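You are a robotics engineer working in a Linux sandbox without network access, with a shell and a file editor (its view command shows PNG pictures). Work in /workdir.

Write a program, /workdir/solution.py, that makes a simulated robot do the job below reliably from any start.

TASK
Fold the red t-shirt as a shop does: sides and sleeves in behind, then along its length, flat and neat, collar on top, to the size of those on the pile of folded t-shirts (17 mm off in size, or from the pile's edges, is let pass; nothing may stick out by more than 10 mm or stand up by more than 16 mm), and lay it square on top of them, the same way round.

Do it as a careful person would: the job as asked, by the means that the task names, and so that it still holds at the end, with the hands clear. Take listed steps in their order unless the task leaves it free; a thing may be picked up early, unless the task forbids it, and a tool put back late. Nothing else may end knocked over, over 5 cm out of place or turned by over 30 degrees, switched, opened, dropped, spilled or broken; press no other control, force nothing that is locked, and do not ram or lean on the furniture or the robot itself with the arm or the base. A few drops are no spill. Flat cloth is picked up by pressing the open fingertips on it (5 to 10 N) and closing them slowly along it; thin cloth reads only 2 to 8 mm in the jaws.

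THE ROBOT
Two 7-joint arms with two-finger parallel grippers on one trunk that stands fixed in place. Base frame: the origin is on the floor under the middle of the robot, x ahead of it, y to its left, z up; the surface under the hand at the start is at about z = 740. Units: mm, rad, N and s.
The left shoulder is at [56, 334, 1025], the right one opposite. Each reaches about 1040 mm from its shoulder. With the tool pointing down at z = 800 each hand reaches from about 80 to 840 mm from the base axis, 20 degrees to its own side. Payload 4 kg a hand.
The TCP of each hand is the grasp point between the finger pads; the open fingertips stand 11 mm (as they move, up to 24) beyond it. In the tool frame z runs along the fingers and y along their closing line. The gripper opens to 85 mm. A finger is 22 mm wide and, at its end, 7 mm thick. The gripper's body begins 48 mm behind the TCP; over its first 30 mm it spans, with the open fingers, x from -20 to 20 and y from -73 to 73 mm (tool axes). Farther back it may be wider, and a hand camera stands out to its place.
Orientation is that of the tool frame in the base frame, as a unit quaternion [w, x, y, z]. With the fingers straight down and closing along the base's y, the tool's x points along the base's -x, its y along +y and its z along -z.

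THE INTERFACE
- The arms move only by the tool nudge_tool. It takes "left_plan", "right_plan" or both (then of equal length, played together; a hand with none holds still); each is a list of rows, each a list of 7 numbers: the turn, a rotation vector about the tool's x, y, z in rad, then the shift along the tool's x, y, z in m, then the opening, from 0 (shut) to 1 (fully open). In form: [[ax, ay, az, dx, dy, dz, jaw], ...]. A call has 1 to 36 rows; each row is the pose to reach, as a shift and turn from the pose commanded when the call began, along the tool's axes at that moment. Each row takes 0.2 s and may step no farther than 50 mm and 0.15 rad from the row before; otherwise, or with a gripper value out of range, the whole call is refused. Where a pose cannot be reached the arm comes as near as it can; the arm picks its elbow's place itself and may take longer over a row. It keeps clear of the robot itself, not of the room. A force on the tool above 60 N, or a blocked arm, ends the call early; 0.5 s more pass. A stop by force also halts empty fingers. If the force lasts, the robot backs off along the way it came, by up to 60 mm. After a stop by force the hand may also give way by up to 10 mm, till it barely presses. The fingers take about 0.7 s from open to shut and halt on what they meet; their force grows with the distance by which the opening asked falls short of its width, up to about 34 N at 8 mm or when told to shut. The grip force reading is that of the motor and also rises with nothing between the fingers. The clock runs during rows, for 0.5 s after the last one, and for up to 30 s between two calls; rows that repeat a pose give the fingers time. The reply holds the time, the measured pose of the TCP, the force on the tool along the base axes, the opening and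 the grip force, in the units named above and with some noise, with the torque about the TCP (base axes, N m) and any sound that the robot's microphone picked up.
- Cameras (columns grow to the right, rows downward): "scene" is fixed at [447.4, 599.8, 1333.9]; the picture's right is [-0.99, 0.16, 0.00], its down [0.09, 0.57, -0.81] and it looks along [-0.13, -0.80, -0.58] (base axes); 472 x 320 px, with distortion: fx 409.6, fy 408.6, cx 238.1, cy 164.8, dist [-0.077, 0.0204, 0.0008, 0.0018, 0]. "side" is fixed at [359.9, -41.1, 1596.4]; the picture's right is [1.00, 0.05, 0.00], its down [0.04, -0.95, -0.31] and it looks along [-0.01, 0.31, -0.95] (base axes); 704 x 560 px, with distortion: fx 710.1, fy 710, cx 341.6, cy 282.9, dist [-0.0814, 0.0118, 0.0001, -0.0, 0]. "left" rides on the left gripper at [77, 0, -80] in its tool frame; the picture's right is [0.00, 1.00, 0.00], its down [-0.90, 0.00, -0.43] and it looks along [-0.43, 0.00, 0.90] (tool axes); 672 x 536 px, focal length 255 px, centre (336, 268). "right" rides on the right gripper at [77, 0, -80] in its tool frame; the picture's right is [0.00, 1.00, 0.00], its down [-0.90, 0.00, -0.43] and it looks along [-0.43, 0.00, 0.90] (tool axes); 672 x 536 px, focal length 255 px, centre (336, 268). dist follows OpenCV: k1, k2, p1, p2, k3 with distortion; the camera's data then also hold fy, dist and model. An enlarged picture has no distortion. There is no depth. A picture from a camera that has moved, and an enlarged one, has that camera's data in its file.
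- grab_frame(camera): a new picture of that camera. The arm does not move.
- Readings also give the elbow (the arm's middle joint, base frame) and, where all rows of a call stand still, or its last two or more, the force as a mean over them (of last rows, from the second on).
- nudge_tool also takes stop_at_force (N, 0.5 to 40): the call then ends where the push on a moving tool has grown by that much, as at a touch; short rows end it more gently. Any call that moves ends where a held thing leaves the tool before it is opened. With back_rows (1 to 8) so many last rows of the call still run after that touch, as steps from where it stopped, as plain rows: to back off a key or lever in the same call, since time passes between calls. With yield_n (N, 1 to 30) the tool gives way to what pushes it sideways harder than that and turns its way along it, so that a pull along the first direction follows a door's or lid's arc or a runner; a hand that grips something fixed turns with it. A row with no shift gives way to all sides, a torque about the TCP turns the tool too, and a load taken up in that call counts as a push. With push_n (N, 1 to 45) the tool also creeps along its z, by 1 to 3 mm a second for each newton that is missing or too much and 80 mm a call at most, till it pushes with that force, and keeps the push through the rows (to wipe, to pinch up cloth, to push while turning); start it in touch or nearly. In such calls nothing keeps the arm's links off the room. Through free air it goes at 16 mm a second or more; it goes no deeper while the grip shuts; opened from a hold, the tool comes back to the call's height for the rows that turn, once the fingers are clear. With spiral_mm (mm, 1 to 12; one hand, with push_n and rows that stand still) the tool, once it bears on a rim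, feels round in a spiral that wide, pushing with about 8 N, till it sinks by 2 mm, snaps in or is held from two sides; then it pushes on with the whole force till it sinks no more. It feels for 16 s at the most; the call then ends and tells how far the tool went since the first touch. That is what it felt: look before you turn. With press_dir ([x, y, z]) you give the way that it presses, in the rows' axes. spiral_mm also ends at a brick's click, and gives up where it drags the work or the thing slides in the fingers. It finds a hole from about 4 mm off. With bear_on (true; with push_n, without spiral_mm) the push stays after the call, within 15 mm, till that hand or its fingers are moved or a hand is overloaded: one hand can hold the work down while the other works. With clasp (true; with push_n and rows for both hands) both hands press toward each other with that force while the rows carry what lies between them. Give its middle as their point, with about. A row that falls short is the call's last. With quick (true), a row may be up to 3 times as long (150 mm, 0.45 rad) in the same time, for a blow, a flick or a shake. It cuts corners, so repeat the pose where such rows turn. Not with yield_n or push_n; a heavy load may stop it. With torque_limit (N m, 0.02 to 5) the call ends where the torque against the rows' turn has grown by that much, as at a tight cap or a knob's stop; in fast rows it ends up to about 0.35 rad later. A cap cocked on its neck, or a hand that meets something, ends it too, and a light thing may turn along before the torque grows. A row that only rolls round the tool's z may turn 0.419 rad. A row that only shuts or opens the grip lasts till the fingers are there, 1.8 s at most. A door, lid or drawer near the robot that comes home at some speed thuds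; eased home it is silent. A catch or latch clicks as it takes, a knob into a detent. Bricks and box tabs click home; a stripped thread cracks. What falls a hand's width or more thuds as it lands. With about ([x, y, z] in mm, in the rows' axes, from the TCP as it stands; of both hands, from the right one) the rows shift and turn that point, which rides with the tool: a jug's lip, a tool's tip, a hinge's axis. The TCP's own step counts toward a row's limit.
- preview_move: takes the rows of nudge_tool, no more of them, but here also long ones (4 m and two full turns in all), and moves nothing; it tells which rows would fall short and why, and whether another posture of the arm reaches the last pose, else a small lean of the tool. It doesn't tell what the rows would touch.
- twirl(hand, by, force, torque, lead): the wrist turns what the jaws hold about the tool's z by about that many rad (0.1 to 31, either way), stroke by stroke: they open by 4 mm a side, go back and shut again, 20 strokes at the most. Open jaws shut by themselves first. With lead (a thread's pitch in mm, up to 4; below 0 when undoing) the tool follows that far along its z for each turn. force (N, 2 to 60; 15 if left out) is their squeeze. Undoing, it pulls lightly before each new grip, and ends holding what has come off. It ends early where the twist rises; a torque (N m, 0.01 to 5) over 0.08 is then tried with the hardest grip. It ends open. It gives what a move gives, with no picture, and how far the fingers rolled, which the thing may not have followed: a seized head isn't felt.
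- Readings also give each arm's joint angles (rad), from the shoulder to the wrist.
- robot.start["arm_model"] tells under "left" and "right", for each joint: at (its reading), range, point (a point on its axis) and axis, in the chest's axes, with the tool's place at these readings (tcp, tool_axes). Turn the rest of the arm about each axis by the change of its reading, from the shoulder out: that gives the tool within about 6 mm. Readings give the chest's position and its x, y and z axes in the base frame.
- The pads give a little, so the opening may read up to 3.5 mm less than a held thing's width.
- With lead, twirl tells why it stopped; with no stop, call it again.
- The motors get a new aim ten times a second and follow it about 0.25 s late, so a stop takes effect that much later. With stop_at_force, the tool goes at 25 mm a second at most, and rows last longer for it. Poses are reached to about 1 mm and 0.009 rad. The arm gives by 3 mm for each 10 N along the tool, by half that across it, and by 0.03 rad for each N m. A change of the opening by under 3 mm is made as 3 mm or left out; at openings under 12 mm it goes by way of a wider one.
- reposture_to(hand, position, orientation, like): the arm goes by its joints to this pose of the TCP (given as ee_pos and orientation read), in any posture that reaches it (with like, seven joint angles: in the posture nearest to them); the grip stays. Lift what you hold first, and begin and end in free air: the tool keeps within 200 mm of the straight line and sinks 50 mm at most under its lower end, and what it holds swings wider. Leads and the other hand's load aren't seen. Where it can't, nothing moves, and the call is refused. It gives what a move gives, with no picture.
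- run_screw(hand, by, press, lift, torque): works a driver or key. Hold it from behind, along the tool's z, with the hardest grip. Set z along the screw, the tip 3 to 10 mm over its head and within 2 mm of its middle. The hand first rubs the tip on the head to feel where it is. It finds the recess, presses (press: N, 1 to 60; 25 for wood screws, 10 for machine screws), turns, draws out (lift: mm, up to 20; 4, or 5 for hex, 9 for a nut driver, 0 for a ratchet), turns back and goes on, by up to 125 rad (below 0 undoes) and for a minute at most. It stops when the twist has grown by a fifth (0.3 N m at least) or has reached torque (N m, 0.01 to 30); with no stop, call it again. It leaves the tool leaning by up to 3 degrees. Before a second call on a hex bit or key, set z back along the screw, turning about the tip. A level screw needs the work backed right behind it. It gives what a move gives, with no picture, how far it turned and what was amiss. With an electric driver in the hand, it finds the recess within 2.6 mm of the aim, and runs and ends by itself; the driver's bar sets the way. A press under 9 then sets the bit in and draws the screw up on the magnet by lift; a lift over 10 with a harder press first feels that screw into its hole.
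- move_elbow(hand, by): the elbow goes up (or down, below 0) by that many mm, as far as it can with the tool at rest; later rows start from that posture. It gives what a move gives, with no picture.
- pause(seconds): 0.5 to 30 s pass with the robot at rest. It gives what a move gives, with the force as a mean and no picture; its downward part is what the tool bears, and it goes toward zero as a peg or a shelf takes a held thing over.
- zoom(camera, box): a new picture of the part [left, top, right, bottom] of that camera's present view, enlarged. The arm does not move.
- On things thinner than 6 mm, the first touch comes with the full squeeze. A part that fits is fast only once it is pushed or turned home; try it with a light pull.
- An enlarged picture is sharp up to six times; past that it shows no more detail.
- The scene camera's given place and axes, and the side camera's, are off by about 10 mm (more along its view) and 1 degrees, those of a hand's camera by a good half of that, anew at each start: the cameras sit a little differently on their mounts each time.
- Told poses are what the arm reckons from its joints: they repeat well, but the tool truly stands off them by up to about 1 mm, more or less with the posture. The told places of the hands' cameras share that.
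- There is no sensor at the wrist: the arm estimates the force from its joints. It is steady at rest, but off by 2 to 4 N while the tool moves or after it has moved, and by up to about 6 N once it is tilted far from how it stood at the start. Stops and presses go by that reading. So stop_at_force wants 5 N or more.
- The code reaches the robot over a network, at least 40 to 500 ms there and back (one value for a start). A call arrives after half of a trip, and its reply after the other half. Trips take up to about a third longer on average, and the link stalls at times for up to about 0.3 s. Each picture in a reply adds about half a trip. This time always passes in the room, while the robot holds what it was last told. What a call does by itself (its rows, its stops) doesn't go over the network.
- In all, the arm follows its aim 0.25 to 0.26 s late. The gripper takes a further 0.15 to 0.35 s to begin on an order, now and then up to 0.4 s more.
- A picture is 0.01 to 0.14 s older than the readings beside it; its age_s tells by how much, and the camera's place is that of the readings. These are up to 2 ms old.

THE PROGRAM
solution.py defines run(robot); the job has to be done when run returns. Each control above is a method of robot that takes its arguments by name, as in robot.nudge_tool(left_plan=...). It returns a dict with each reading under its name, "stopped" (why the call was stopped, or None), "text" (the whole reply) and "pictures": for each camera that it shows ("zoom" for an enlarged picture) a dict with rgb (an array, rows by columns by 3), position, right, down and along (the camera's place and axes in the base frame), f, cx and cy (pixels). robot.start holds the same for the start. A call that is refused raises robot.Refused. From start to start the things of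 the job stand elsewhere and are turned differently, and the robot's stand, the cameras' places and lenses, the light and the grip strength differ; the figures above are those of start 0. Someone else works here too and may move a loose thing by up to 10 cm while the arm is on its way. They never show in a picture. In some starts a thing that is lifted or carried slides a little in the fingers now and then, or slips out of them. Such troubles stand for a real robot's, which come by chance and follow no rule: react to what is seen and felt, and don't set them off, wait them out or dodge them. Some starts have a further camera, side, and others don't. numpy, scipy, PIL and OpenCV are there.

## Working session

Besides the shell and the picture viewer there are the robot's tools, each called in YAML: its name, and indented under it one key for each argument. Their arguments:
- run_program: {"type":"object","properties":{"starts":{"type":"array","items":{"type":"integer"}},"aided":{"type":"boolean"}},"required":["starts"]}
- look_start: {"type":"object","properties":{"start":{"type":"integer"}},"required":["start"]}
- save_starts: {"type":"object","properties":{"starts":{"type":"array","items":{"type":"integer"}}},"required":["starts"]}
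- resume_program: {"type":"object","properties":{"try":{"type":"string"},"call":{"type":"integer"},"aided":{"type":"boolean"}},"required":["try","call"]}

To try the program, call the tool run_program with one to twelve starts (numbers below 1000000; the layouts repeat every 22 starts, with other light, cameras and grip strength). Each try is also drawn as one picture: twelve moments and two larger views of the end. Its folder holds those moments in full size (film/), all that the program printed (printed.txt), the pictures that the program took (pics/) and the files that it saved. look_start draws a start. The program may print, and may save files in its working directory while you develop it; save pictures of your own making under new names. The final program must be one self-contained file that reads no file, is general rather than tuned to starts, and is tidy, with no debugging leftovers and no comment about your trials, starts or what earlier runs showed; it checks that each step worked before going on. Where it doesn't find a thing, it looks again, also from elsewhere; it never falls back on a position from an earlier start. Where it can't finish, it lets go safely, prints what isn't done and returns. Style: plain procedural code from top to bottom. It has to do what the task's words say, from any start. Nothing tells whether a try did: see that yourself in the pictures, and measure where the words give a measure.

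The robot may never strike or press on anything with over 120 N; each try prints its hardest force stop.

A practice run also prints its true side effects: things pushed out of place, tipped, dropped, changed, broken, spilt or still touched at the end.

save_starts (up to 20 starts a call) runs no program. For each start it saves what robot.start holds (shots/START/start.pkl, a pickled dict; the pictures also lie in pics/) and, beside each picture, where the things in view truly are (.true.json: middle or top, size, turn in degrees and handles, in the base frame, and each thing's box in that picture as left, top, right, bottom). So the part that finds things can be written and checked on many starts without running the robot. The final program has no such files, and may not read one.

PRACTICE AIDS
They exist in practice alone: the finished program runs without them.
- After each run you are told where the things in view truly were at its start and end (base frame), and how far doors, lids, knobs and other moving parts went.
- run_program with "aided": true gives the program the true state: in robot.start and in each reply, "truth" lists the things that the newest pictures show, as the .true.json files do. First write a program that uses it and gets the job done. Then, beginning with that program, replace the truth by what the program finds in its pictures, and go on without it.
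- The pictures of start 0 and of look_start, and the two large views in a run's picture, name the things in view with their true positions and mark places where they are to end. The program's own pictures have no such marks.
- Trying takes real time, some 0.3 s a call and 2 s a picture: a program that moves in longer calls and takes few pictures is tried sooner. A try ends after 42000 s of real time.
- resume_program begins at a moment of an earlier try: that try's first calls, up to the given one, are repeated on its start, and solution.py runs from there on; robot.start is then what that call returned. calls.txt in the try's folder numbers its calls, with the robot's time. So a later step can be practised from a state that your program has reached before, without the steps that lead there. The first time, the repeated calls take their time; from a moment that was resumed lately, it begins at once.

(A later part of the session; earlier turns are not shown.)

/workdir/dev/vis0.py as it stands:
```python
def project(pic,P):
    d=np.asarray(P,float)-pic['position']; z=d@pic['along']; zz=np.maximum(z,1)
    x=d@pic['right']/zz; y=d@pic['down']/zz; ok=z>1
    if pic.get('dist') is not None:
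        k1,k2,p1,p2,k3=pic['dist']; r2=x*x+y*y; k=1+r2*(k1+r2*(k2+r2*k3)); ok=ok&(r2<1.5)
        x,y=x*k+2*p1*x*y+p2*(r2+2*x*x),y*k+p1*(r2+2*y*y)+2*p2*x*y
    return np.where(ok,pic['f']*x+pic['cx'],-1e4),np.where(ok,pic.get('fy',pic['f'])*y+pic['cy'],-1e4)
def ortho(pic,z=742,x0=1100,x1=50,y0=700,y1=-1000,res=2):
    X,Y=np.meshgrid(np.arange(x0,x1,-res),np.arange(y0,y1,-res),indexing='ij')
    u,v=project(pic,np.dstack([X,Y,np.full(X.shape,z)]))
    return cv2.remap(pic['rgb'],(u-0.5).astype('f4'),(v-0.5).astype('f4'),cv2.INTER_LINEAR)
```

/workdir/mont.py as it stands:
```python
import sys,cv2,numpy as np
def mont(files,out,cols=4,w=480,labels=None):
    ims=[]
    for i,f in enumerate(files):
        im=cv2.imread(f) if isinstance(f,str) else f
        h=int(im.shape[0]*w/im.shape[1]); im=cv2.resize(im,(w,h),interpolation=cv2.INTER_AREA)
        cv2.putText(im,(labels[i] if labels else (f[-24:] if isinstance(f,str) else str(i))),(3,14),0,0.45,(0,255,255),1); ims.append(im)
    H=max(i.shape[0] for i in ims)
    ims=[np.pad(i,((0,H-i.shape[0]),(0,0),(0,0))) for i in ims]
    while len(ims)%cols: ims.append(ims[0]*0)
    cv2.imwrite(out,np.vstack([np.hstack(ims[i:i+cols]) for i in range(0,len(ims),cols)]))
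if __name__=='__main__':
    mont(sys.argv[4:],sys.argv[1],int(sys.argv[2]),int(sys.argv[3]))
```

```bash
cd /workdir && cat src/b_vision.py src/c_shapes.py src/d_look.py
```

```text
# ---------------------------------------------------------------- pictures

def camera_pose(picture, correction):
    """Place and axes (as columns) of the right hand's camera, put right by a turn and a shift."""
    axes = np.array([picture["right"], picture["down"], picture["along"]], float).T
    return picture["position"] + axes @ correction[3:], axes @ Rotation.from_rotvec(correction[:3]).as_matrix()


def pixels_of(picture, points):
    place, axes = camera_pose(picture, world.correction)
    seen = (points - place) @ axes
    return picture["f"] * seen[..., :2] / np.maximum(seen[..., 2:], 1) + [picture["cx"], picture["cy"]]


def top_view(picture, middle, half, height):
    """The picture laid on a level plane, 1 mm a pixel: pixel (column, row) lies at corner + (x, y)."""
    corner = np.round(np.subtract(middle, half))
    size = np.broadcast_to(2 * np.asarray(half), 2)
    x, y = np.meshgrid(corner[0] + np.arange(size[0]), corner[1] + np.arange(size[1]))
    pixels = pixels_of(picture, np.dstack([x, y, np.full(x.shape, TABLE_Z + height)]))
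    return cv2.remap(picture["rgb"], (pixels - 0.5).astype(np.float32), None, cv2.INTER_LINEAR), corner


def balanced(image):
    """Colours as multiples of the grey table's."""
    colours = image[::4, ::4].reshape(-1, 3).astype(np.float32)
    greys = colours[(colours.min(1) > 35) & (colours.max(1) < 1.55 * colours.min(1))]
    table = np.median(greys, axis=0) if len(greys) else np.float32(128)
    return cv2.GaussianBlur(image.astype(np.float32), (0, 0), 1.0) / table


def largest_patch(mask):
    """The largest patch of a mask, with its holes filled, and its outline, anticlockwise."""
    mask = cv2.morphologyEx(mask.astype(np.uint8), cv2.MORPH_OPEN, np.ones((3, 3), np.uint8))
    outline = max(cv2.findContours(mask, cv2.RETR_EXTERNAL, cv2.CHAIN_APPROX_NONE)[0],
                  key=cv2.contourArea, default=None)
    if outline is None or cv2.contourArea(outline) < 4000:
        return None, None
    patch = cv2.drawContours(np.zeros_like(mask), [outline], 0, 1, -1)
    return patch, outline[::int(np.sign(cv2.contourArea(outline, True))), 0].astype(float)


def pile_in(picture, middle, half):
    """The shape of the teal shirt on top of the pile, or None."""
    image, corner = top_view(picture, middle, half, PILE_HEIGHT - 15)
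    red, green, blue = cv2.split(balanced(image))
    _, outline = largest_patch((green > 1.35 * red + 0.02) & (blue > 1.25 * red) & (green > 0.9 * blue))
    return None if outline is None else folded_shape(outline + corner)


def relief(pictures, middle, half, base):
    """Heights over a base from two views, 1 mm a pixel and 0 where the views don't agree."""
    heights, likeness = np.arange(0, 60, 2.0), []
    for height in heights:
        weaves = []
        for picture in pictures:
            image, corner = top_view(picture, middle, half, base + height)
            shade = np.log(image[..., 0].astype(np.float32) + 8)
            weave = cv2.GaussianBlur(shade, (0, 0), 0.7) - cv2.GaussianBlur(shade, (0, 0), 3)
            weaves.append(weave / np.sqrt(cv2.GaussianBlur(weave ** 2, (0, 0), 4) + 1e-6))
        likeness.append(cv2.GaussianBlur(weaves[0] * weaves[1], (0, 0), 6))
    sure = np.max(likeness, axis=0) - np.median(likeness, axis=0) > 0.4
    return cv2.medianBlur((heights[np.argmax(likeness, axis=0)] * sure).astype(np.uint8), 9), corner


def camera_correction(pictures, middle):
    """The camera's error on its mount: what makes the rays to like spots in all pictures meet."""
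    sift = cv2.SIFT_create(nfeatures=2500, contrastThreshold=0.004)
    spots = []
    for picture in pictures:
        image, corner = top_view(picture, middle, 220, 30)
        seen = cv2.erode((image.max(2) > 0).astype(np.uint8), np.ones((15, 15), np.uint8))
        keys, looks = sift.detectAndCompute(image.max(2), seen)
        xy = corner + [key.pt for key in keys]
        place, axes = camera_pose(picture, world.correction)
        spots.append((xy, looks, (np.c_[xy, np.full(len(xy), TABLE_Z + 30)] - place) @ axes))
    pairs = []
    for a in range(len(pictures)):
        for b in range(a):
            matches = cv2.BFMatcher().knnMatch(spots[a][1], spots[b][1], k=2)
            i, j = np.array([(m.queryIdx, m.trainIdx) for m, rival in matches
                             if m.distance < 0.8 * rival.distance], int).reshape(-1, 2).T
            close = np.linalg.norm(spots[a][0][i] - spots[b][0][j], axis=1) < 45
            pairs.append((a, b, spots[a][2][i[close]], spots[b][2][j[close]]))
    usual = np.array([0.01, 0.01, 0.01, 5, 5, 5])

    def misses(share):
        cameras = [camera_pose(picture, share * usual) for picture in pictures]
        gaps = [0.2 * share]
        for a, b, rays_a, rays_b in pairs:
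            normal = np.cross(rays_a @ cameras[a][1].T, rays_b @ cameras[b][1].T)
            gaps.append(normal @ (cameras[a][0] - cameras[b][0]) / np.linalg.norm(normal, axis=1))
        return np.concatenate(gaps)

    rough = least_squares(misses, np.zeros(6), loss="soft_l1", f_scale=1.0)
    fit = least_squares(misses, rough.x, loss="cauchy", f_scale=0.7)
    world.dbg = ([len(p[2]) for p in pairs], np.median(abs(misses(np.zeros(6)))), np.median(abs(fit.fun)))
    return fit.x * usual if len(fit.fun) > 60 and np.median(abs(fit.fun)) < 1.2 else None


def table_edges(picture, pile_y):
    """The table's near, far and left edge: the first long straight changes of colour."""
    image, corner = top_view(picture, (600, pile_y + 650), 500, 0)
    shade = np.log(balanced(image) + 0.1)

    def first_edge(band, start, way):
        change = abs(np.median(band[:, 12:] - band[:, :-12], axis=0)).max(1)[start - 6::way]
        reach = np.argmax(np.append(change[:-1], 1) > 0.08)
        return start + way * (reach + np.argmax(change[reach:reach + 30]))

    near, far = (first_edge(shade[80:560], 480, way) for way in (-1, 1))
    left = first_edge(shade[:, near + 120:far - 40].swapaxes(0, 1), 300, 1)
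    return corner[0] + near, corner[0] + far, corner[1] + left


def red_shirt(picture, middle, half, height):
    """What a picture shows of the red shirt: outline, seams, and how much of its print."""
    image, corner = top_view(picture, middle, half, height)
    red, green, blue = cv2.split(balanced(image))
    on_table = corner[1] + np.arange(len(image))[:, None] < world.left + 90
    cloth = (red > 1.5 * green + 0.02) & (red > 1.5 * blue) & (green < 1.6 * blue + 0.03) & on_table
    pink = (red > 1.12 * green) & (green > 0.85) & (red > 1.15) & (blue > 0.85 * green) & on_table
    pink = cv2.morphologyEx(pink.astype(np.uint8), cv2.MORPH_OPEN, np.ones((7, 7), np.uint8)) > 0
    patch, outline = largest_patch(cloth | pink)
    if patch is None:
        return None
    seams = cv2.morphologyEx(np.log(red + 0.05), cv2.MORPH_BLACKHAT, np.ones((13, 13), np.uint8))
    return SimpleNamespace(outline=evenly(outline + corner, 2), area=float(patch.sum()), corner=corner,
                           seams=seams * (cloth & ~pink), printed=float((pink * patch).sum()), image=image)


# ---------------------------------------------------------------- outlines

def evenly(loop, spacing):
    """Points at even steps round a closed line."""
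    loop = np.vstack([loop, loop[:1]])
    length = np.append(0, np.cumsum(np.linalg.norm(np.diff(loop, axis=0), axis=1)))
    marks = np.arange(0, length[-1], spacing)
    return np.c_[np.interp(marks, length, loop[:, 0]), np.interp(marks, length, loop[:, 1])]


def inward_normals(loop, span):
    along = np.roll(loop, -span, 0) - np.roll(loop, span, 0)
    return along[:, ::-1] * [-1, 1] / np.maximum(np.linalg.norm(along, axis=1, keepdims=True), 1e-9)


def frame(degrees):
    """Rows: the direction and the one to the left of it."""
    return np.array([toward(degrees), toward(degrees + 90)])


def corners_of(shirt):
    """The outline's convex corners in order, each with the spot to pinch and the way in."""
    outline = shirt.outline
    before, after = outline - np.roll(outline, 14, 0), np.roll(outline, -14, 0) - outline
    turn = nearest_turn(heading(after.T) - heading(before.T), 0, 360)
    rivals = np.max([np.roll(turn, k) for k in range(-18, 19) if k], axis=0)
    inward = inward_normals(outline, 14)
    return [SimpleNamespace(index=i, turn=turn[i], tip=outline[i], inward=inward[i],
                            spot=outline[i] + 17 * inward[i])
            for i in np.flatnonzero((turn > 35) & (turn >= rivals) & (turn != np.roll(turn, 1)))]


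def stitched_share(shirt, first, last):
    """How much of the outline from one index to another has a hem's stitching beside it."""
    count = len(shirt.outline)
    run = np.arange(first, first + (last - first) % count) % count
    depths = np.arange(5, 25)[:, None]
    spots = shirt.outline[run, None] + depths * inward_normals(shirt.outline, 6)[run, None] - shirt.corner
    strip = cv2.remap(shirt.seams, spots.astype(np.float32), None, cv2.INTER_LINEAR)
    strip = cv2.blur(strip, (1, 13))
    return float(np.mean(strip[:, 3:-3].max(1) - strip.min(1) > 0.065))


def stitched_edge(shirt, corners, shortest, longest):
    """The two corners with the plainest straight, stitched edge of such a length between them, or None."""
    best, best_share = None, 0.55
    for a in corners:
        for b in corners:
            if not shortest < np.linalg.norm(b.tip - a.tip) < longest or min(a.turn, b.turn) < 50:
                continue
            edge = np.roll(shirt.outline, -a.index, 0)[:(b.index - a.index) % len(shirt.outline)]
            if abs((edge - a.tip) @ toward(heading(b.tip - a.tip) + 90)).max() < 0.09 * longest:
                share = stitched_share(shirt, a.index, b.index)
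                if share > best_share:
                    best, best_share = (a, b), share
    return best


def fit_pattern(outline, pattern, angles):
    """Origin and angle at which most of a pattern's edge lies on the outline."""
    edge = evenly(pattern, 6)
    edge_normals, normals = inward_normals(edge, 1), inward_normals(outline, 4)
    best = (-1, None, None)
    for angle in angles:
        i, j = np.nonzero(edge_normals @ frame(angle) @ normals[::3].T > np.cos(np.radians(14)))
        cells = np.round((outline[::3][j] - edge[i] @ frame(angle)) / 8).astype(int) + 200
        voted = np.unique(np.c_[i, cells] @ [160000, 400, 1]) % 160000
        votes = cv2.GaussianBlur(np.bincount(voted, minlength=160000).reshape(400, 400).astype(np.float32), (3, 3), 0)
        if votes.max() > best[0]:
            best = (votes.max(), 8.0 * (np.array(divmod(votes.argmax(), 400)) - 200), angle)
    _, origin, angle = best
    tree = cKDTree(np.c_[outline, 20 * normals])
    for _ in range(12):
        arms = edge @ frame(angle)
        gap, nearest = tree.query(np.c_[origin + arms, 20 * edge_normals @ frame(angle)])
        normal, weight = normals[nearest], 1 / (1 + (gap / 8) ** 2)
        slopes = np.c_[normal, np.radians(arms[:, 0] * normal[:, 1] - arms[:, 1] * normal[:, 0])]
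        miss = np.sum((outline[nearest] - origin - arms) * normal, axis=1)
        change = np.linalg.lstsq(slopes * weight[:, None], miss * weight, rcond=None)[0]
        origin, angle = origin + change[:2], angle + change[2]
    return origin, nearest_turn(angle, -90, 360)


def reach_at(local, axis, sign, at, band=8):
    """How far an outline reaches along +-axis where its other coordinate is about `at`."""
    return np.max(sign * local[abs(local[:, 1 - axis] - at) < band, axis], initial=-1000)


def folded_shape(outline, collar_near=None):
    """Middle, collar direction and size of a folded shirt; the fold's end is the straight one."""
    (x, y), sides, angle = cv2.minAreaRect(outline.astype(np.float32))

    def unevenness(way):
        local = (outline - (x, y)) @ frame(way).T
        return np.ptp([reach_at(local, 0, 1, at, 3) + reach_at(local, 0, 1, -at, 3) for at in range(0, 76, 5)])

    if collar_near is None:
        collar_near = max(angle + 90 * (sides[1] > sides[0]) + np.array([0, 180]), key=unevenness)
    angle = nearest_turn(angle, collar_near, 90)
    local = (outline - (x, y)) @ frame(angle).T
    marks = np.arange(-80, 71, 10)
    spine = [(reach_at(local, 1, 1, at) - reach_at(local, 1, -1, at)) / 2 for at in marks]
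    angle = nearest_turn(angle + np.degrees(np.polyfit(marks, spine, 1)[0]), 0, 360)
    local = outline @ frame(angle).T
    middle = (local.min(0) + local.max(0)) / 2
    return SimpleNamespace(middle=middle @ frame(angle), angle=angle, axes=frame(angle),
                           size=np.ptp(local, axis=0), local=local - middle, outline=outline)


# ---------------------------------------------------------------- looking

def viewpoint(camera_xy, camera_height, yaw, tilt):
    """The right hand's way point that brings its camera to a place."""
    lean = tilt * toward(yaw)
    tip = np.array([*camera_xy, camera_height]) - tool_rotation(yaw, lean).apply([77, 0, -104])
    return waypoint(tip, tip[2], yaw, lean, 1.0)


def close_up(middle, half, height):
    """An enlarged picture of a level square from where the right hand is."""
    position, rotation = measured_pose("right")
    right, down, along = rotation.apply([[0, 1, 0], [-0.902, 0, -0.4315], [-0.4315, 0, 0.902]])
    camera = dict(world.robot.start["pictures"]["right"], position=position + rotation.apply([77, 0, -80]),
                  right=right, down=down, along=along)
    square = np.array([[middle[0] + a * half, middle[1] + b * half, TABLE_Z + height]
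                       for a in (-1, 1) for b in (-1, 1)])
    pixels = np.clip(pixels_of(camera, square), 0, camera["rgb"].shape[1::-1]).astype(int)
    world.reading = {**world.reading, **world.robot.zoom(camera="right", box=np.r_[pixels.min(0), pixels.max(0)].tolist())}
    return world.reading["pictures"]["zoom"]


def look_down(middle, half, height=0.0):
    """Bring the right hand's camera over a square, the left hand aside unless it holds, and take it."""
    camera_height = np.clip(height + 2 * half, 360, 560)
    camera_xy = np.minimum(middle, (540 + (560 - camera_height) / 2, -20 + (560 - camera_height) / 2))
    view = viewpoint(camera_xy, camera_height, 0, 10 + 0.6 * heading((camera_height, middle[0] - camera_xy[0])))
    goals = {"right": view} if holds("left") else {"right": view, "left": parked("left")}
    paths = {}
    for hand, goal in goals.items():
        risen = changed(world.at[hand], up=max(0, 130 - world.at[hand][HEIGHT]))
        paths[hand] = [risen, risen + (goal - risen) * (0.7 if hand == "left" else 0.3), goal]
    move(paths, 120)
    for hand, goal in goals.items():
        untwist(hand, goal)
    return close_up(middle, half, height)


def search_places(middle):
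    """Where to look for a thing: where it should be, twice, then all along the table."""
    return [middle, middle] + [np.array([540, y]) for y in (-150, -550, 200)]


def find(outline_in, middle, half, height, name):
    """Look until a thing is seen whole, and give what outline_in(picture, middle, half) made of it."""
    for place in search_places(middle):
        for _ in range(3):
            thing = outline_in(look_down(place, half, height), place, half)
            if thing is None:
                break
            if abs(thing.outline - place).max() < half - 4:
                return thing
            place, half = (thing.outline.min(0) + thing.outline.max(0)) / 2, min(half + 50, 340)
        half = 340
    raise Setback(f"{name} can't be found")


def find_shirt(middle, half=320, height=3.0):
    return find(lambda *view: red_shirt(*view, height), middle, half, height, "the red shirt")


def find_pile(middle):
    """Find the pile, and choose the place beside it where the shirt is folded."""
    world.pile = find(pile_in, middle, 170, PILE_HEIGHT, "the pile")
    clear_of_pile = world.pile.outline[:, 1].max() + 60 + SHIRT_LENGTH / 2
    world.place = np.array([max(530, world.near + 235),
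                            min(max(20, clear_of_pile), world.left - 35 - SHIRT_LENGTH / 2)])


def survey():
    """Take up the working posture, calibrate the hand camera, and find the table and the pile."""
    for hand in HANDS:
        reposture(hand, parked(hand))
    middle = find(pile_in, np.array([540, -400]), 340, PILE_HEIGHT, "the pile").middle
    for _ in range(3):
        pictures = []
        for offset, height, yaw, tilt in (((0, 0), 330, 0, 10), ((-20, 120), 350, -75, 15),
                                          ((-70, -70), 330, 60, 25), ((-130, 60), 300, 0, 35)):
            move({"right": viewpoint(middle + offset, height, yaw, tilt)}, 120)
            pictures.append(close_up(middle, 150, PILE_HEIGHT))
        correction = camera_correction(pictures, middle)
        if correction is not None:
            break
    else:
        raise Setback("the hand camera can't be calibrated")
    world.correction = correction
    move({"right": viewpoint((500, min(middle[1] + 400, 0)), 570, 0, 21)}, 120)
    overview = world.robot.grab_frame(camera="right")["pictures"]["right"]
    world.near, world.far, world.left = table_edges(overview, middle[1])
    find_pile(middle)
```

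```bash
cd /workdir && cat ed.py lg.sh l3.sh pk.py sq.py hm.py rs.py; ls dev; ls -d */ | head -30; ls tries 2>/dev/null | tail -30
```

```text
def sub(f,a,b,c=1):
    s=open(f).read(); assert a in s,(f,a); open(f,'w').write(s.replace(a,b,c))
def cut(f,a,b,new):
    s=open(f).read(); i=s.index(a); j=s.index(b,i) if b else len(s); open(f,'w').write(s[:i]+new+s[j:])
A,B,C,D,E,F,G=('src/'+n for n in ('a_motion.py','b_vision.py','c_shapes.py','d_look.py','e_cloth.py','f_fold.py','g_pile.py'))
H='dev/hooks.py'
#!/bin/bash
# lg.sh RUNGLOB [width] : compact log
for d in $(ls -d runs/$1 | sort -V); do echo "=== $d"; grep -v '^$' $d/printed.txt | grep -v -e truth -e '~~~' -e '\^\^\^' -e camera_corr ${3:+-e "$3"} | grep -v -e '^  File' -e '^    ' | sed -e 's/\.0\b//g' -e 's/ r[0-9]*\]/]/' -e "s/'//g" -e 's/edges_in_place/E/' -e 's/False/F/g' -e 's/True/T/g' -e 's/, /,/g' | cut -c1-${2:-200}; done
#!/bin/bash
# newest run: text + montage of zooms (and film frames given by numbers)
d=$(ls -d runs/* | sort -V | tail -1); echo $d; date; grep -v '^$' $d/printed.txt | sed -e 's/\.0\b//g' -e 's/, /,/g' | cut -c1-260
c=$1; w=$2; shift; shift; fs=""; for n in "$@"; do fs="$fs $(ls $d/film/* | sed -n ${n}p)"; done
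python3 mont.py tmp/m.jpg ${c:-3} ${w:-500} $(ls $d/pics/*zoom.png | tail -n +2) $fs
from tools import *
import re
def pic(run,call):
    d='runs/'+run; W=pickle.load(open(d+'/world.pkl','rb')); fs=sorted(glob.glob(d+'/pics/*zoom.png'),key=lambda s:int(re.findall(r'\d+',s)[-1]))
    fs=fs[-len(W):]
    return dict(zip(sorted(W),fs))[call],W[call]
if __name__=='__main__':
    mont([pic(a.split(':')[0],int(a.split(':')[1]))[0] for a in sys.argv[3:]],'tmp/m.jpg',int(sys.argv[1]),int(sys.argv[2]),sys.argv[3:])
from tools import *
import re
# sq.py RUNGLOB width cols first last : ortho montage of the shirt pictures
run=sys.argv[1]; w,cols,a,b=map(int,sys.argv[2:6])
ims=[];lab=[]
for d in sorted(sum((glob.glob(f'runs/{r}') for r in run.split(',')),[]),key=lambda s:int(re.findall(r'\d+',s)[-1])):
    W=pickle.load(open(d+'/world.pkl','rb')); fs=sorted(glob.glob(d+'/pics/*zoom.png'),key=lambda s:int(re.findall(r'\d+',s)[-1]))
    ks=[(k,f) for k,f in zip(sorted(W),fs) if 'place' in W[k]]
    for k,f in ks[a:b]:
        x,y=W[k]['place'].astype(int)
        ims.append(ortho(load(f),743,x+340,x-300,y+340,y-300,1.5)[...,::-1].copy()); lab.append(d.split('start')[-1]+' c%d'%k)
mont(ims,'tmp/m.jpg',cols,w,lab)
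from tools import *
import re
S={}; exec(''.join(open(f).read() for f in sorted(glob.glob('src/[a-c]_*.py'))),S); world=S['world']
def height_map(pics,middle,base,half=140):
    hs=np.arange(base-4,base+56,1.5); cost=[]
    for h in hs:
        v=[]
        for p in pics:
            g=np.log(S['top_view'](p,middle,half,h)[0][...,0].astype(np.float32)+8)
            g=cv2.GaussianBlur(g,(0,0),0.7)-cv2.GaussianBlur(g,(0,0),3); v.append(g/np.sqrt(cv2.GaussianBlur(g*g,(0,0),4)+1e-6))
        cost.append(cv2.GaussianBlur(v[0]*v[1],(0,0),6))
    cost=np.array(cost); return hs[cost.argmax(0)]-base,cost.max(0)
def show(d,i,base=None):
    W=pickle.load(open(d+'/world.pkl','rb')); w=W[max(W)]; vars(world).update(w)
    fs=sorted(glob.glob(d+'/pics/*zoom.png'),key=lambda s:int(re.findall(r'\d+',s)[-1]))
    pics=[load(fs[i]),load(fs[i+1])]
    m=(pics[0]['position']+pics[1]['position'])[:2]/2+(40,0)
    base=42 if np.linalg.norm(m-world.pile.middle)<60 else 0
    H,c=height_map(pics,m,base)
    im=S['top_view'](pics[0],m,140,base+20)[0]; red=(im[...,0]>1.4*im[...,1].astype(float)).astype(np.uint8); red=S['largest_patch'](red)[0]; red=cv2.erode(red,np.ones((17,17),np.uint8))>0
    print(d,'heights pct 5,25,50,75,95,99.5',np.percentile(H[red],[5,25,50,75,95,99.5]),'ncc %.2f'%np.median(c[red]))
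    col=cv2.applyColorMap(np.clip(H*6,0,255).astype(np.uint8),cv2.COLORMAP_JET)*red[...,None]
    T=lambda a:a.swapaxes(0,1)[::-1,::-1].copy()
    return [T(im[...,::-1]),T(col)]
if __name__=='__main__':
    ims=[];lab=[]
    for a in sys.argv[2:]:
        g,i=a.split(':')
        for d in sorted(glob.glob('runs/'+g),key=lambda s:int(re.findall(r'\d+',s)[-1])):
            try: ims+=show(d,int(i)); lab+=[d[5:],'']
            except Exception as e: print(d,e)
    mont(ims,'tmp/m.jpg',int(sys.argv[1]),280,lab)
# rs.py RUN CALL DEVFILE [statecall]: build solution.py that resumes with the saved world and runs dev/DEVFILE.py's exp()
import sys,pickle,base64,os
run,call,dev=sys.argv[1],int(sys.argv[2]),sys.argv[3]
W=pickle.load(open(f'runs/{run}/world.pkl','rb'))[call]
src=open('dev/resume_t.py').read().replace('@STATE@',base64.b64encode(pickle.dumps(W)).decode()).replace('@CALL@',str(call))+'\n'+open(f'dev/{dev}.py').read()
open('dev/_r.py','w').write(src); os.system('./mk.sh _r')
_r.py
e1.py
e10.py
e11.py
e2.py
e3.py
e4.py
e5.py
e6.py
e7.py
e8.py
e9.py
f1.py
f2.py
f3.py
f4.py
hooks.py
lib0.py
lib1.py
piles.json
resume_t.py
s1.py
vis0.py
__pycache__/
dev/
pics/
runs/
shots/
src/
start0/
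tmp/
```

```bash
cd /workdir && cat dev/resume_t.py dev/f4.py; cat tools.py; ls runs | tail -30; nproc; free -g
```

```text
import base64 as _b64
def stereo(middle,h):
    for off in ((-40,70),(-40,-70)):
        move({"right": viewpoint(np.add(middle,off), 330, 0, 15)}, 120); close_up(middle,160,h)
def run(robot):
    try:
        world.robot=_Spy(robot); world.reading=robot.start
        vars(world).update(_pk.loads(_b64.b64decode('@STATE@'))); world.calls=@CALL@
        world.robot.start=dict(robot.start,pictures={'right':dict(f=255.,cx=336.,cy=268.,rgb=np.zeros((536,672,3),np.uint8))})
        if 'left_ee_pos' not in robot.start: world.reading=world.robot.pause(seconds=0.5)
        exp()
    except Exception: _tb.print_exc(file=_sys.stdout)
    print("\n"*3000)
def peek(half=170,drop=90):
    if not hasattr(world,'_scene'): world._scene={k:v for k,v in world.robot.grab_frame(camera='scene')['pictures']['scene'].items() if k!='rgb'}
    c=world._scene; p=(np.array(world.reading['left_ee_pos'])+world.reading['right_ee_pos'])/2-[0,0,drop]-c['position']
    d=p@c['along']; u=np.array([p@c['right'],p@c['down']])*c['f']/d+[c['cx'],c['cy']]; r=half*c['f']/d
    try: world.robot.zoom(camera='scene',box=np.clip(np.r_[u-r,u+r],0,[472,320,472,320]).astype(int).tolist())
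    except Exception as e: print('peek',e)
def exp():
    packet=folded_shape(find_shirt(world.place+(0,110),190,14).outline)
    axes=frame(nearest_turn(packet.angle,-85,90))
    path=[]
    for t,s in [(92,65),(92,22),(92,-22),(92,-65)]:
        p=waypoint(packet.middle+np.array([t,s])@axes,8,-85,jaw=0.35)
        path+=[changed(p,40),p,p,changed(p,40)]
    move({'right':[changed(path[0],80)]},120)
    move({'right':path})
    find_shirt(packet.middle,190,14)
    stereo(packet.middle,20)
import json,pickle,glob,os,sys,numpy as np,cv2
from mont import mont
np.set_printoptions(precision=1, suppress=True, linewidth=200)
exec(open('/workdir/dev/vis0.py').read())
def load(f):
    p=json.load(open(f[:-4]+'.json')); p={k:(np.array(v) if isinstance(v,list) else v) for k,v in p.items()}
    p['rgb']=cv2.imread(f)[...,::-1].copy(); return p
def grid(im,x0,y0,res,step=100):
    im=im.copy()
    for x in range(0,1200,step):
        r=int((x0-x)/res); cv2.line(im,(0,r),(im.shape[1],r),(90,90,90),1); cv2.putText(im,str(x),(0,r),0,0.45,(0,255,0),1)
    for y in range(-1000,800,step):
        c=int((y0-y)/res); cv2.line(im,(c,0),(c,im.shape[0]),(90,90,90),1); cv2.putText(im,str(y),(c,im.shape[0]-3),0,0.45,(0,255,0),1)
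    return im
022_start0
022_start1
022_start10
022_start11
022_start2
022_start3
022_start4
022_start5
022_start6
022_start7
022_start8
022_start9
023_start3
024_start3
025_start3
026_start3
027_start3
028_start3
029_start10
029_start11
029_start12
029_start13
029_start14
029_start15
029_start16
029_start17
029_start18
029_start19
029_start20
029_start21
2
               total        used        free      shared  buff/cache   available
Mem:               3           0           3           0           0           3
Swap:              0           0           0
```

```bash
cd /workdir && ./lg.sh '029_start1[3569]' 330 | cut -c1-330
```

```text
=== runs/029_start13
[18 44s]   find_pile [544.5,-407.2] -22.9 [216.6,178.1] [589,20] 354 987 392
[18 44s]   survey layout 13 variant 1 err [-0.5,0.8] 0.1
[20 47s]   E F F area 31940 print 0 [721.3,-252.3] -184.6 [-18,234]
[20 47s] draw_out
[23 57s]   pinch (l,[537,-53],4.1,4.1)
[28 72s]   pinch (r,[624,-119],3.2,3.7)
[32 84s]   E F F area 90579 print 2438 [214.9,45.8] 5.5 [-1000,-1000]
[32 84s] lay_by_hem
[34 94s]   pinch (l,[615,216],3.6,6.8) (r,[641,-52],6,3.8)
[41 121s]   E T F area 134435 print 0 [578,225.7] -86.4 [204,182]
[41 121s] lay_by_shoulders
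[43 132s]   pinch (l,[739,172],4.1,3.1) (r,[425,153],4.1,3)
[48 148s]   E T T area 140823 print 0 [570.4,237.6] -85.1 [234,208]
[50 159s]   pinch (l,[802,132],3.2,3.3) (r,[751,-159],4.8,3.9)
[56 172s] first [89.1,91.6]
[58 179s]   pinch (l,[386,97],4.1,8.6) (r,[469,-184],2.4,3.4)
[62 188s] sides [[92,91,87,85,84,82,80,79,77,77],[84,87,89,89,91,94,96,98,100,100]] [176,177,176,174,175,176,176,177,177,177]
[62 188s] fold_length
[64 193s]   pinch (l,[657,201],2.8,3.7) (r,[516,196],3.6,4)
[66 198s]   NOTE [right hand out of reach,approached as far as the arm can: row 2 (row 2: the arm would meet the other arm; short by 13 mm and 0 rad)] [658.6,-153.7,793.5] [525.7,-167.2,782.8] [0.7,1.3,-0.3,0.5,0.6,1.2,-1] [-0.2,0.8,-0.5,1.9,-0.3,0.4,0.2]
[71 206s]   find_packet [600.7,-92.4] -93.3 [196.1,191.2] w [179,177,190]
[75 216s]   find_packet [600.3,-90.6] -93 [198.7,191] w [170,177,190]
Traceback (most recent call last):
TypeError: <run_path>._wrap.<locals>.f() argument after * must be an iterable,not types.SimpleNamespace
=== runs/029_start15
[16 39s]   find_pile [609.6,-383.7] 23.8 [221.4,181.9] [536,20] 301 940 448
[16 39s]   survey layout 15 variant 0 err [-1.4,-0.7] 1.8
[18 43s]   E F F area 32387 print 343 [210.3,-244.7] 23.5 [-1000,-1000]
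[18 43s] draw_out
[21 54s]   pinch (l,[437,14],3.9,2.9)
[26 74s]   pinch (r,[429,-103],4.8,4.1)
[30 86s]   E F F area 103761 print 4009 [581.8,200.4] -140.9 [237,209]
[30 86s] spread_by_tip
[32 92s]   pinch (l,[333,267],2.7,6.8) (r,[639,-44],3.6,4.5)
[36 103s]   E F F area 106068 print 0 [214.7,43.4] -1 [239,231]
[36 103s] lay_by_hem
[38 110s]   pinch (l,[635,172],2.4,1.4) (r,[630,-96],2.7,3.7)
[45 136s]   E T T area 140134 print 0 [510.9,225.7] -84.8 [206,187]
[47 144s]   pinch (l,[715,119],3.9,6.2) (r,[696,-175],2.4,7.4)
[53 158s] first [90.3,98.5]
[55 164s]   pinch (l,[351,80],3.6,5.1) (r,[413,-201],2.4,4.8)
[59 172s] sides [[76,79,79,80,82,85,88,90,90,90],[99,98,99,99,101,102,101,100,99,98]] [175,177,178,179,183,187,189,189,188,188]
[59 172s] fold_length
[61 182s]   pinch (l,[573,198],2.4,2.3) (r,[433,180],4.5,4.1)
[65 192s]   find_packet [534.6,-107.8] -83.2 [219.4,195.3] w [190,192,192]
[69 204s]   find_packet [535.1,-107.5] -83.7 [222.2,194.4] w [186,192,191]
Traceback (most recent call last):
TypeError: <run_path>._wrap.<locals>.f() argument after * must be an iterable,not types.SimpleNamespace
=== runs/029_start16
[16 34s]   find_pile [663.3,-404.6] -0.4 [222.7,182.4] [585,20] 350 994 401
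[16 34s]   survey layout 16 variant 1 err [-0.7,0.4] 1.6
[18 37s]   E F F area 33071 print 0 [434.2,-180.6] -21 [235,-24]
[18 37s] draw_out
[21 49s]   pinch (l,[531,-67],5.1,6.4)
[27 71s]   pinch (r,[555,-126],3.7,5)
[31 83s]   E F F area 92851 print 2674 [808.4,77.4] -180.3 [-1000,-1000]
[31 83s] lay_by_hem
[33 90s]   pinch (l,[613,220],3.1,6.2) (r,[636,-57],4.1,4.4)
[40 114s]   E T T area 143305 print 0 [554.7,227.6] -83.7 [214,190]
[40 114s] lay_by_shoulders
[42 120s]   pinch (l,[717,185],2.4,4.5) (r,[405,150],2.4,3.4)
[47 133s]   E T T area 148633 print 0 [571,238.7] -85.2 [239,229]
[48 133s]   NOTE [stops so far: 1,stopped in row 7 (left hand): the arm was blocked; the commanded pose is now the measured one] [786.9,134.2,773.3] [748.3,-162.2,805.6] [0.2,1.3,-0.4,0.5,0.4,1.2,1.1] [0.1,1.3,-1,0.5,0.9,1.5,1.2]
[48 136s]   pinch failed {left: [806,133,0,-85,0,0,0],right: [752,-162,0,95,0,0,0]}
Starting over: stopped in row 7 (left hand): the arm was blocked; the commanded pose is now the measured one
=== runs/029_start19
[18 43s]   find_pile [564.1,-487.4] 7.9 [222.3,183] [530,20] 253 890 456
[18 43s]   survey layout 19 variant 1 err [-1.9,0.6] 0.9
[20 46s]   E F F area 32521 print 319 [671.8,-391.1] -233.1 [-1000,-1000]
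[20 46s] draw_out
[23 57s]   pinch (l,[446,-52],6,5.7)
[28 76s]   pinch (r,[402,-111],5.6,4.1)
[32 87s]   E F F area 105861 print 4538 [558.8,207.9] -142.7 [236,188]
[32 87s] spread_by_tip
[34 96s]   pinch (l,[301,254],4.8,6.2) (r,[610,-37],4,3.5)
[38 107s]   E F F area 99295 print 1598 [151.4,55] 5 [-184,233]
[38 107s] lay_by_hem
[40 116s]   pinch (l,[554,233],3.2,3.2) (r,[579,-42],4.4,2.8)
[47 141s]   E T T area 139410 print 0 [507.6,235.9] -85.9 [200,199]
[47 141s] lay_by_shoulders
[49 150s]   pinch (l,[669,185],3.2,1.3) (r,[356,159],2.4,3.6)
[53 163s]   E T T area 145937 print 0 [506.1,232.9] -84.6 [232,222]
[57 177s]   pinch (l,[738,129],4,5.9) (r,[689,-165],4.8,7.3)
[63 190s] first [83.9,91.5]
[65 195s]   pinch (l,[311,85],3.2,5.3) (r,[410,-197],2.4,3.6)
[69 203s] sides [[76,75,74,72,73,74,76,79,79,80],[105,105,106,105,104,104,104,104,103,102]] [182,179,180,178,178,178,180,183,183,182]
[69 203s] fold_length
[71 208s]   pinch (l,[576,202],2,2.9) (r,[429,186],4.8,4.2)
[75 219s]   find_packet [540.7,-96.3] -83.6 [210.6,195.3] w [185,194,184]
[79 228s]   find_packet [540.1,-95.4] -83.2 [217.7,193.3] w [179,193,184]
Traceback (most recent call last):
TypeError: <run_path>._wrap.<locals>.f() argument after * must be an iterable,not types.SimpleNamespace
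```

```bash
cd /workdir && python3 pk.py 3 520 029_start13:62 029_start13:71 029_start15:65 029_start19:69 029_start19:75 029_start12:75; ./lg.sh '029_start12' 330 | tail -8
```

```text
[61 180s]   pinch (l,[303,89],2.7,4.5) (r,[408,-189],2.4,2)
[65 188s] sides [[74,74,73,73,75,76,77,79,80,79],[106,107,107,106,105,106,108,108,108,107]] [180,181,179,179,180,182,185,187,188,186]
[65 188s] fold_length
[67 198s]   pinch (l,[575,205],4.9,5.9) (r,[430,190],3.5,3.6)
[71 209s]   find_packet [529.7,-106.9] -85.1 [224.7,191.2] w [188,189,182]
[75 219s]   find_packet [528.9,-105.2] -84.6 [225.2,190.2] w [186,189,184]
Traceback (most recent call last):
TypeError: <run_path>._wrap.<locals>.f() argument after * must be an iterable,not types.SimpleNamespace
```

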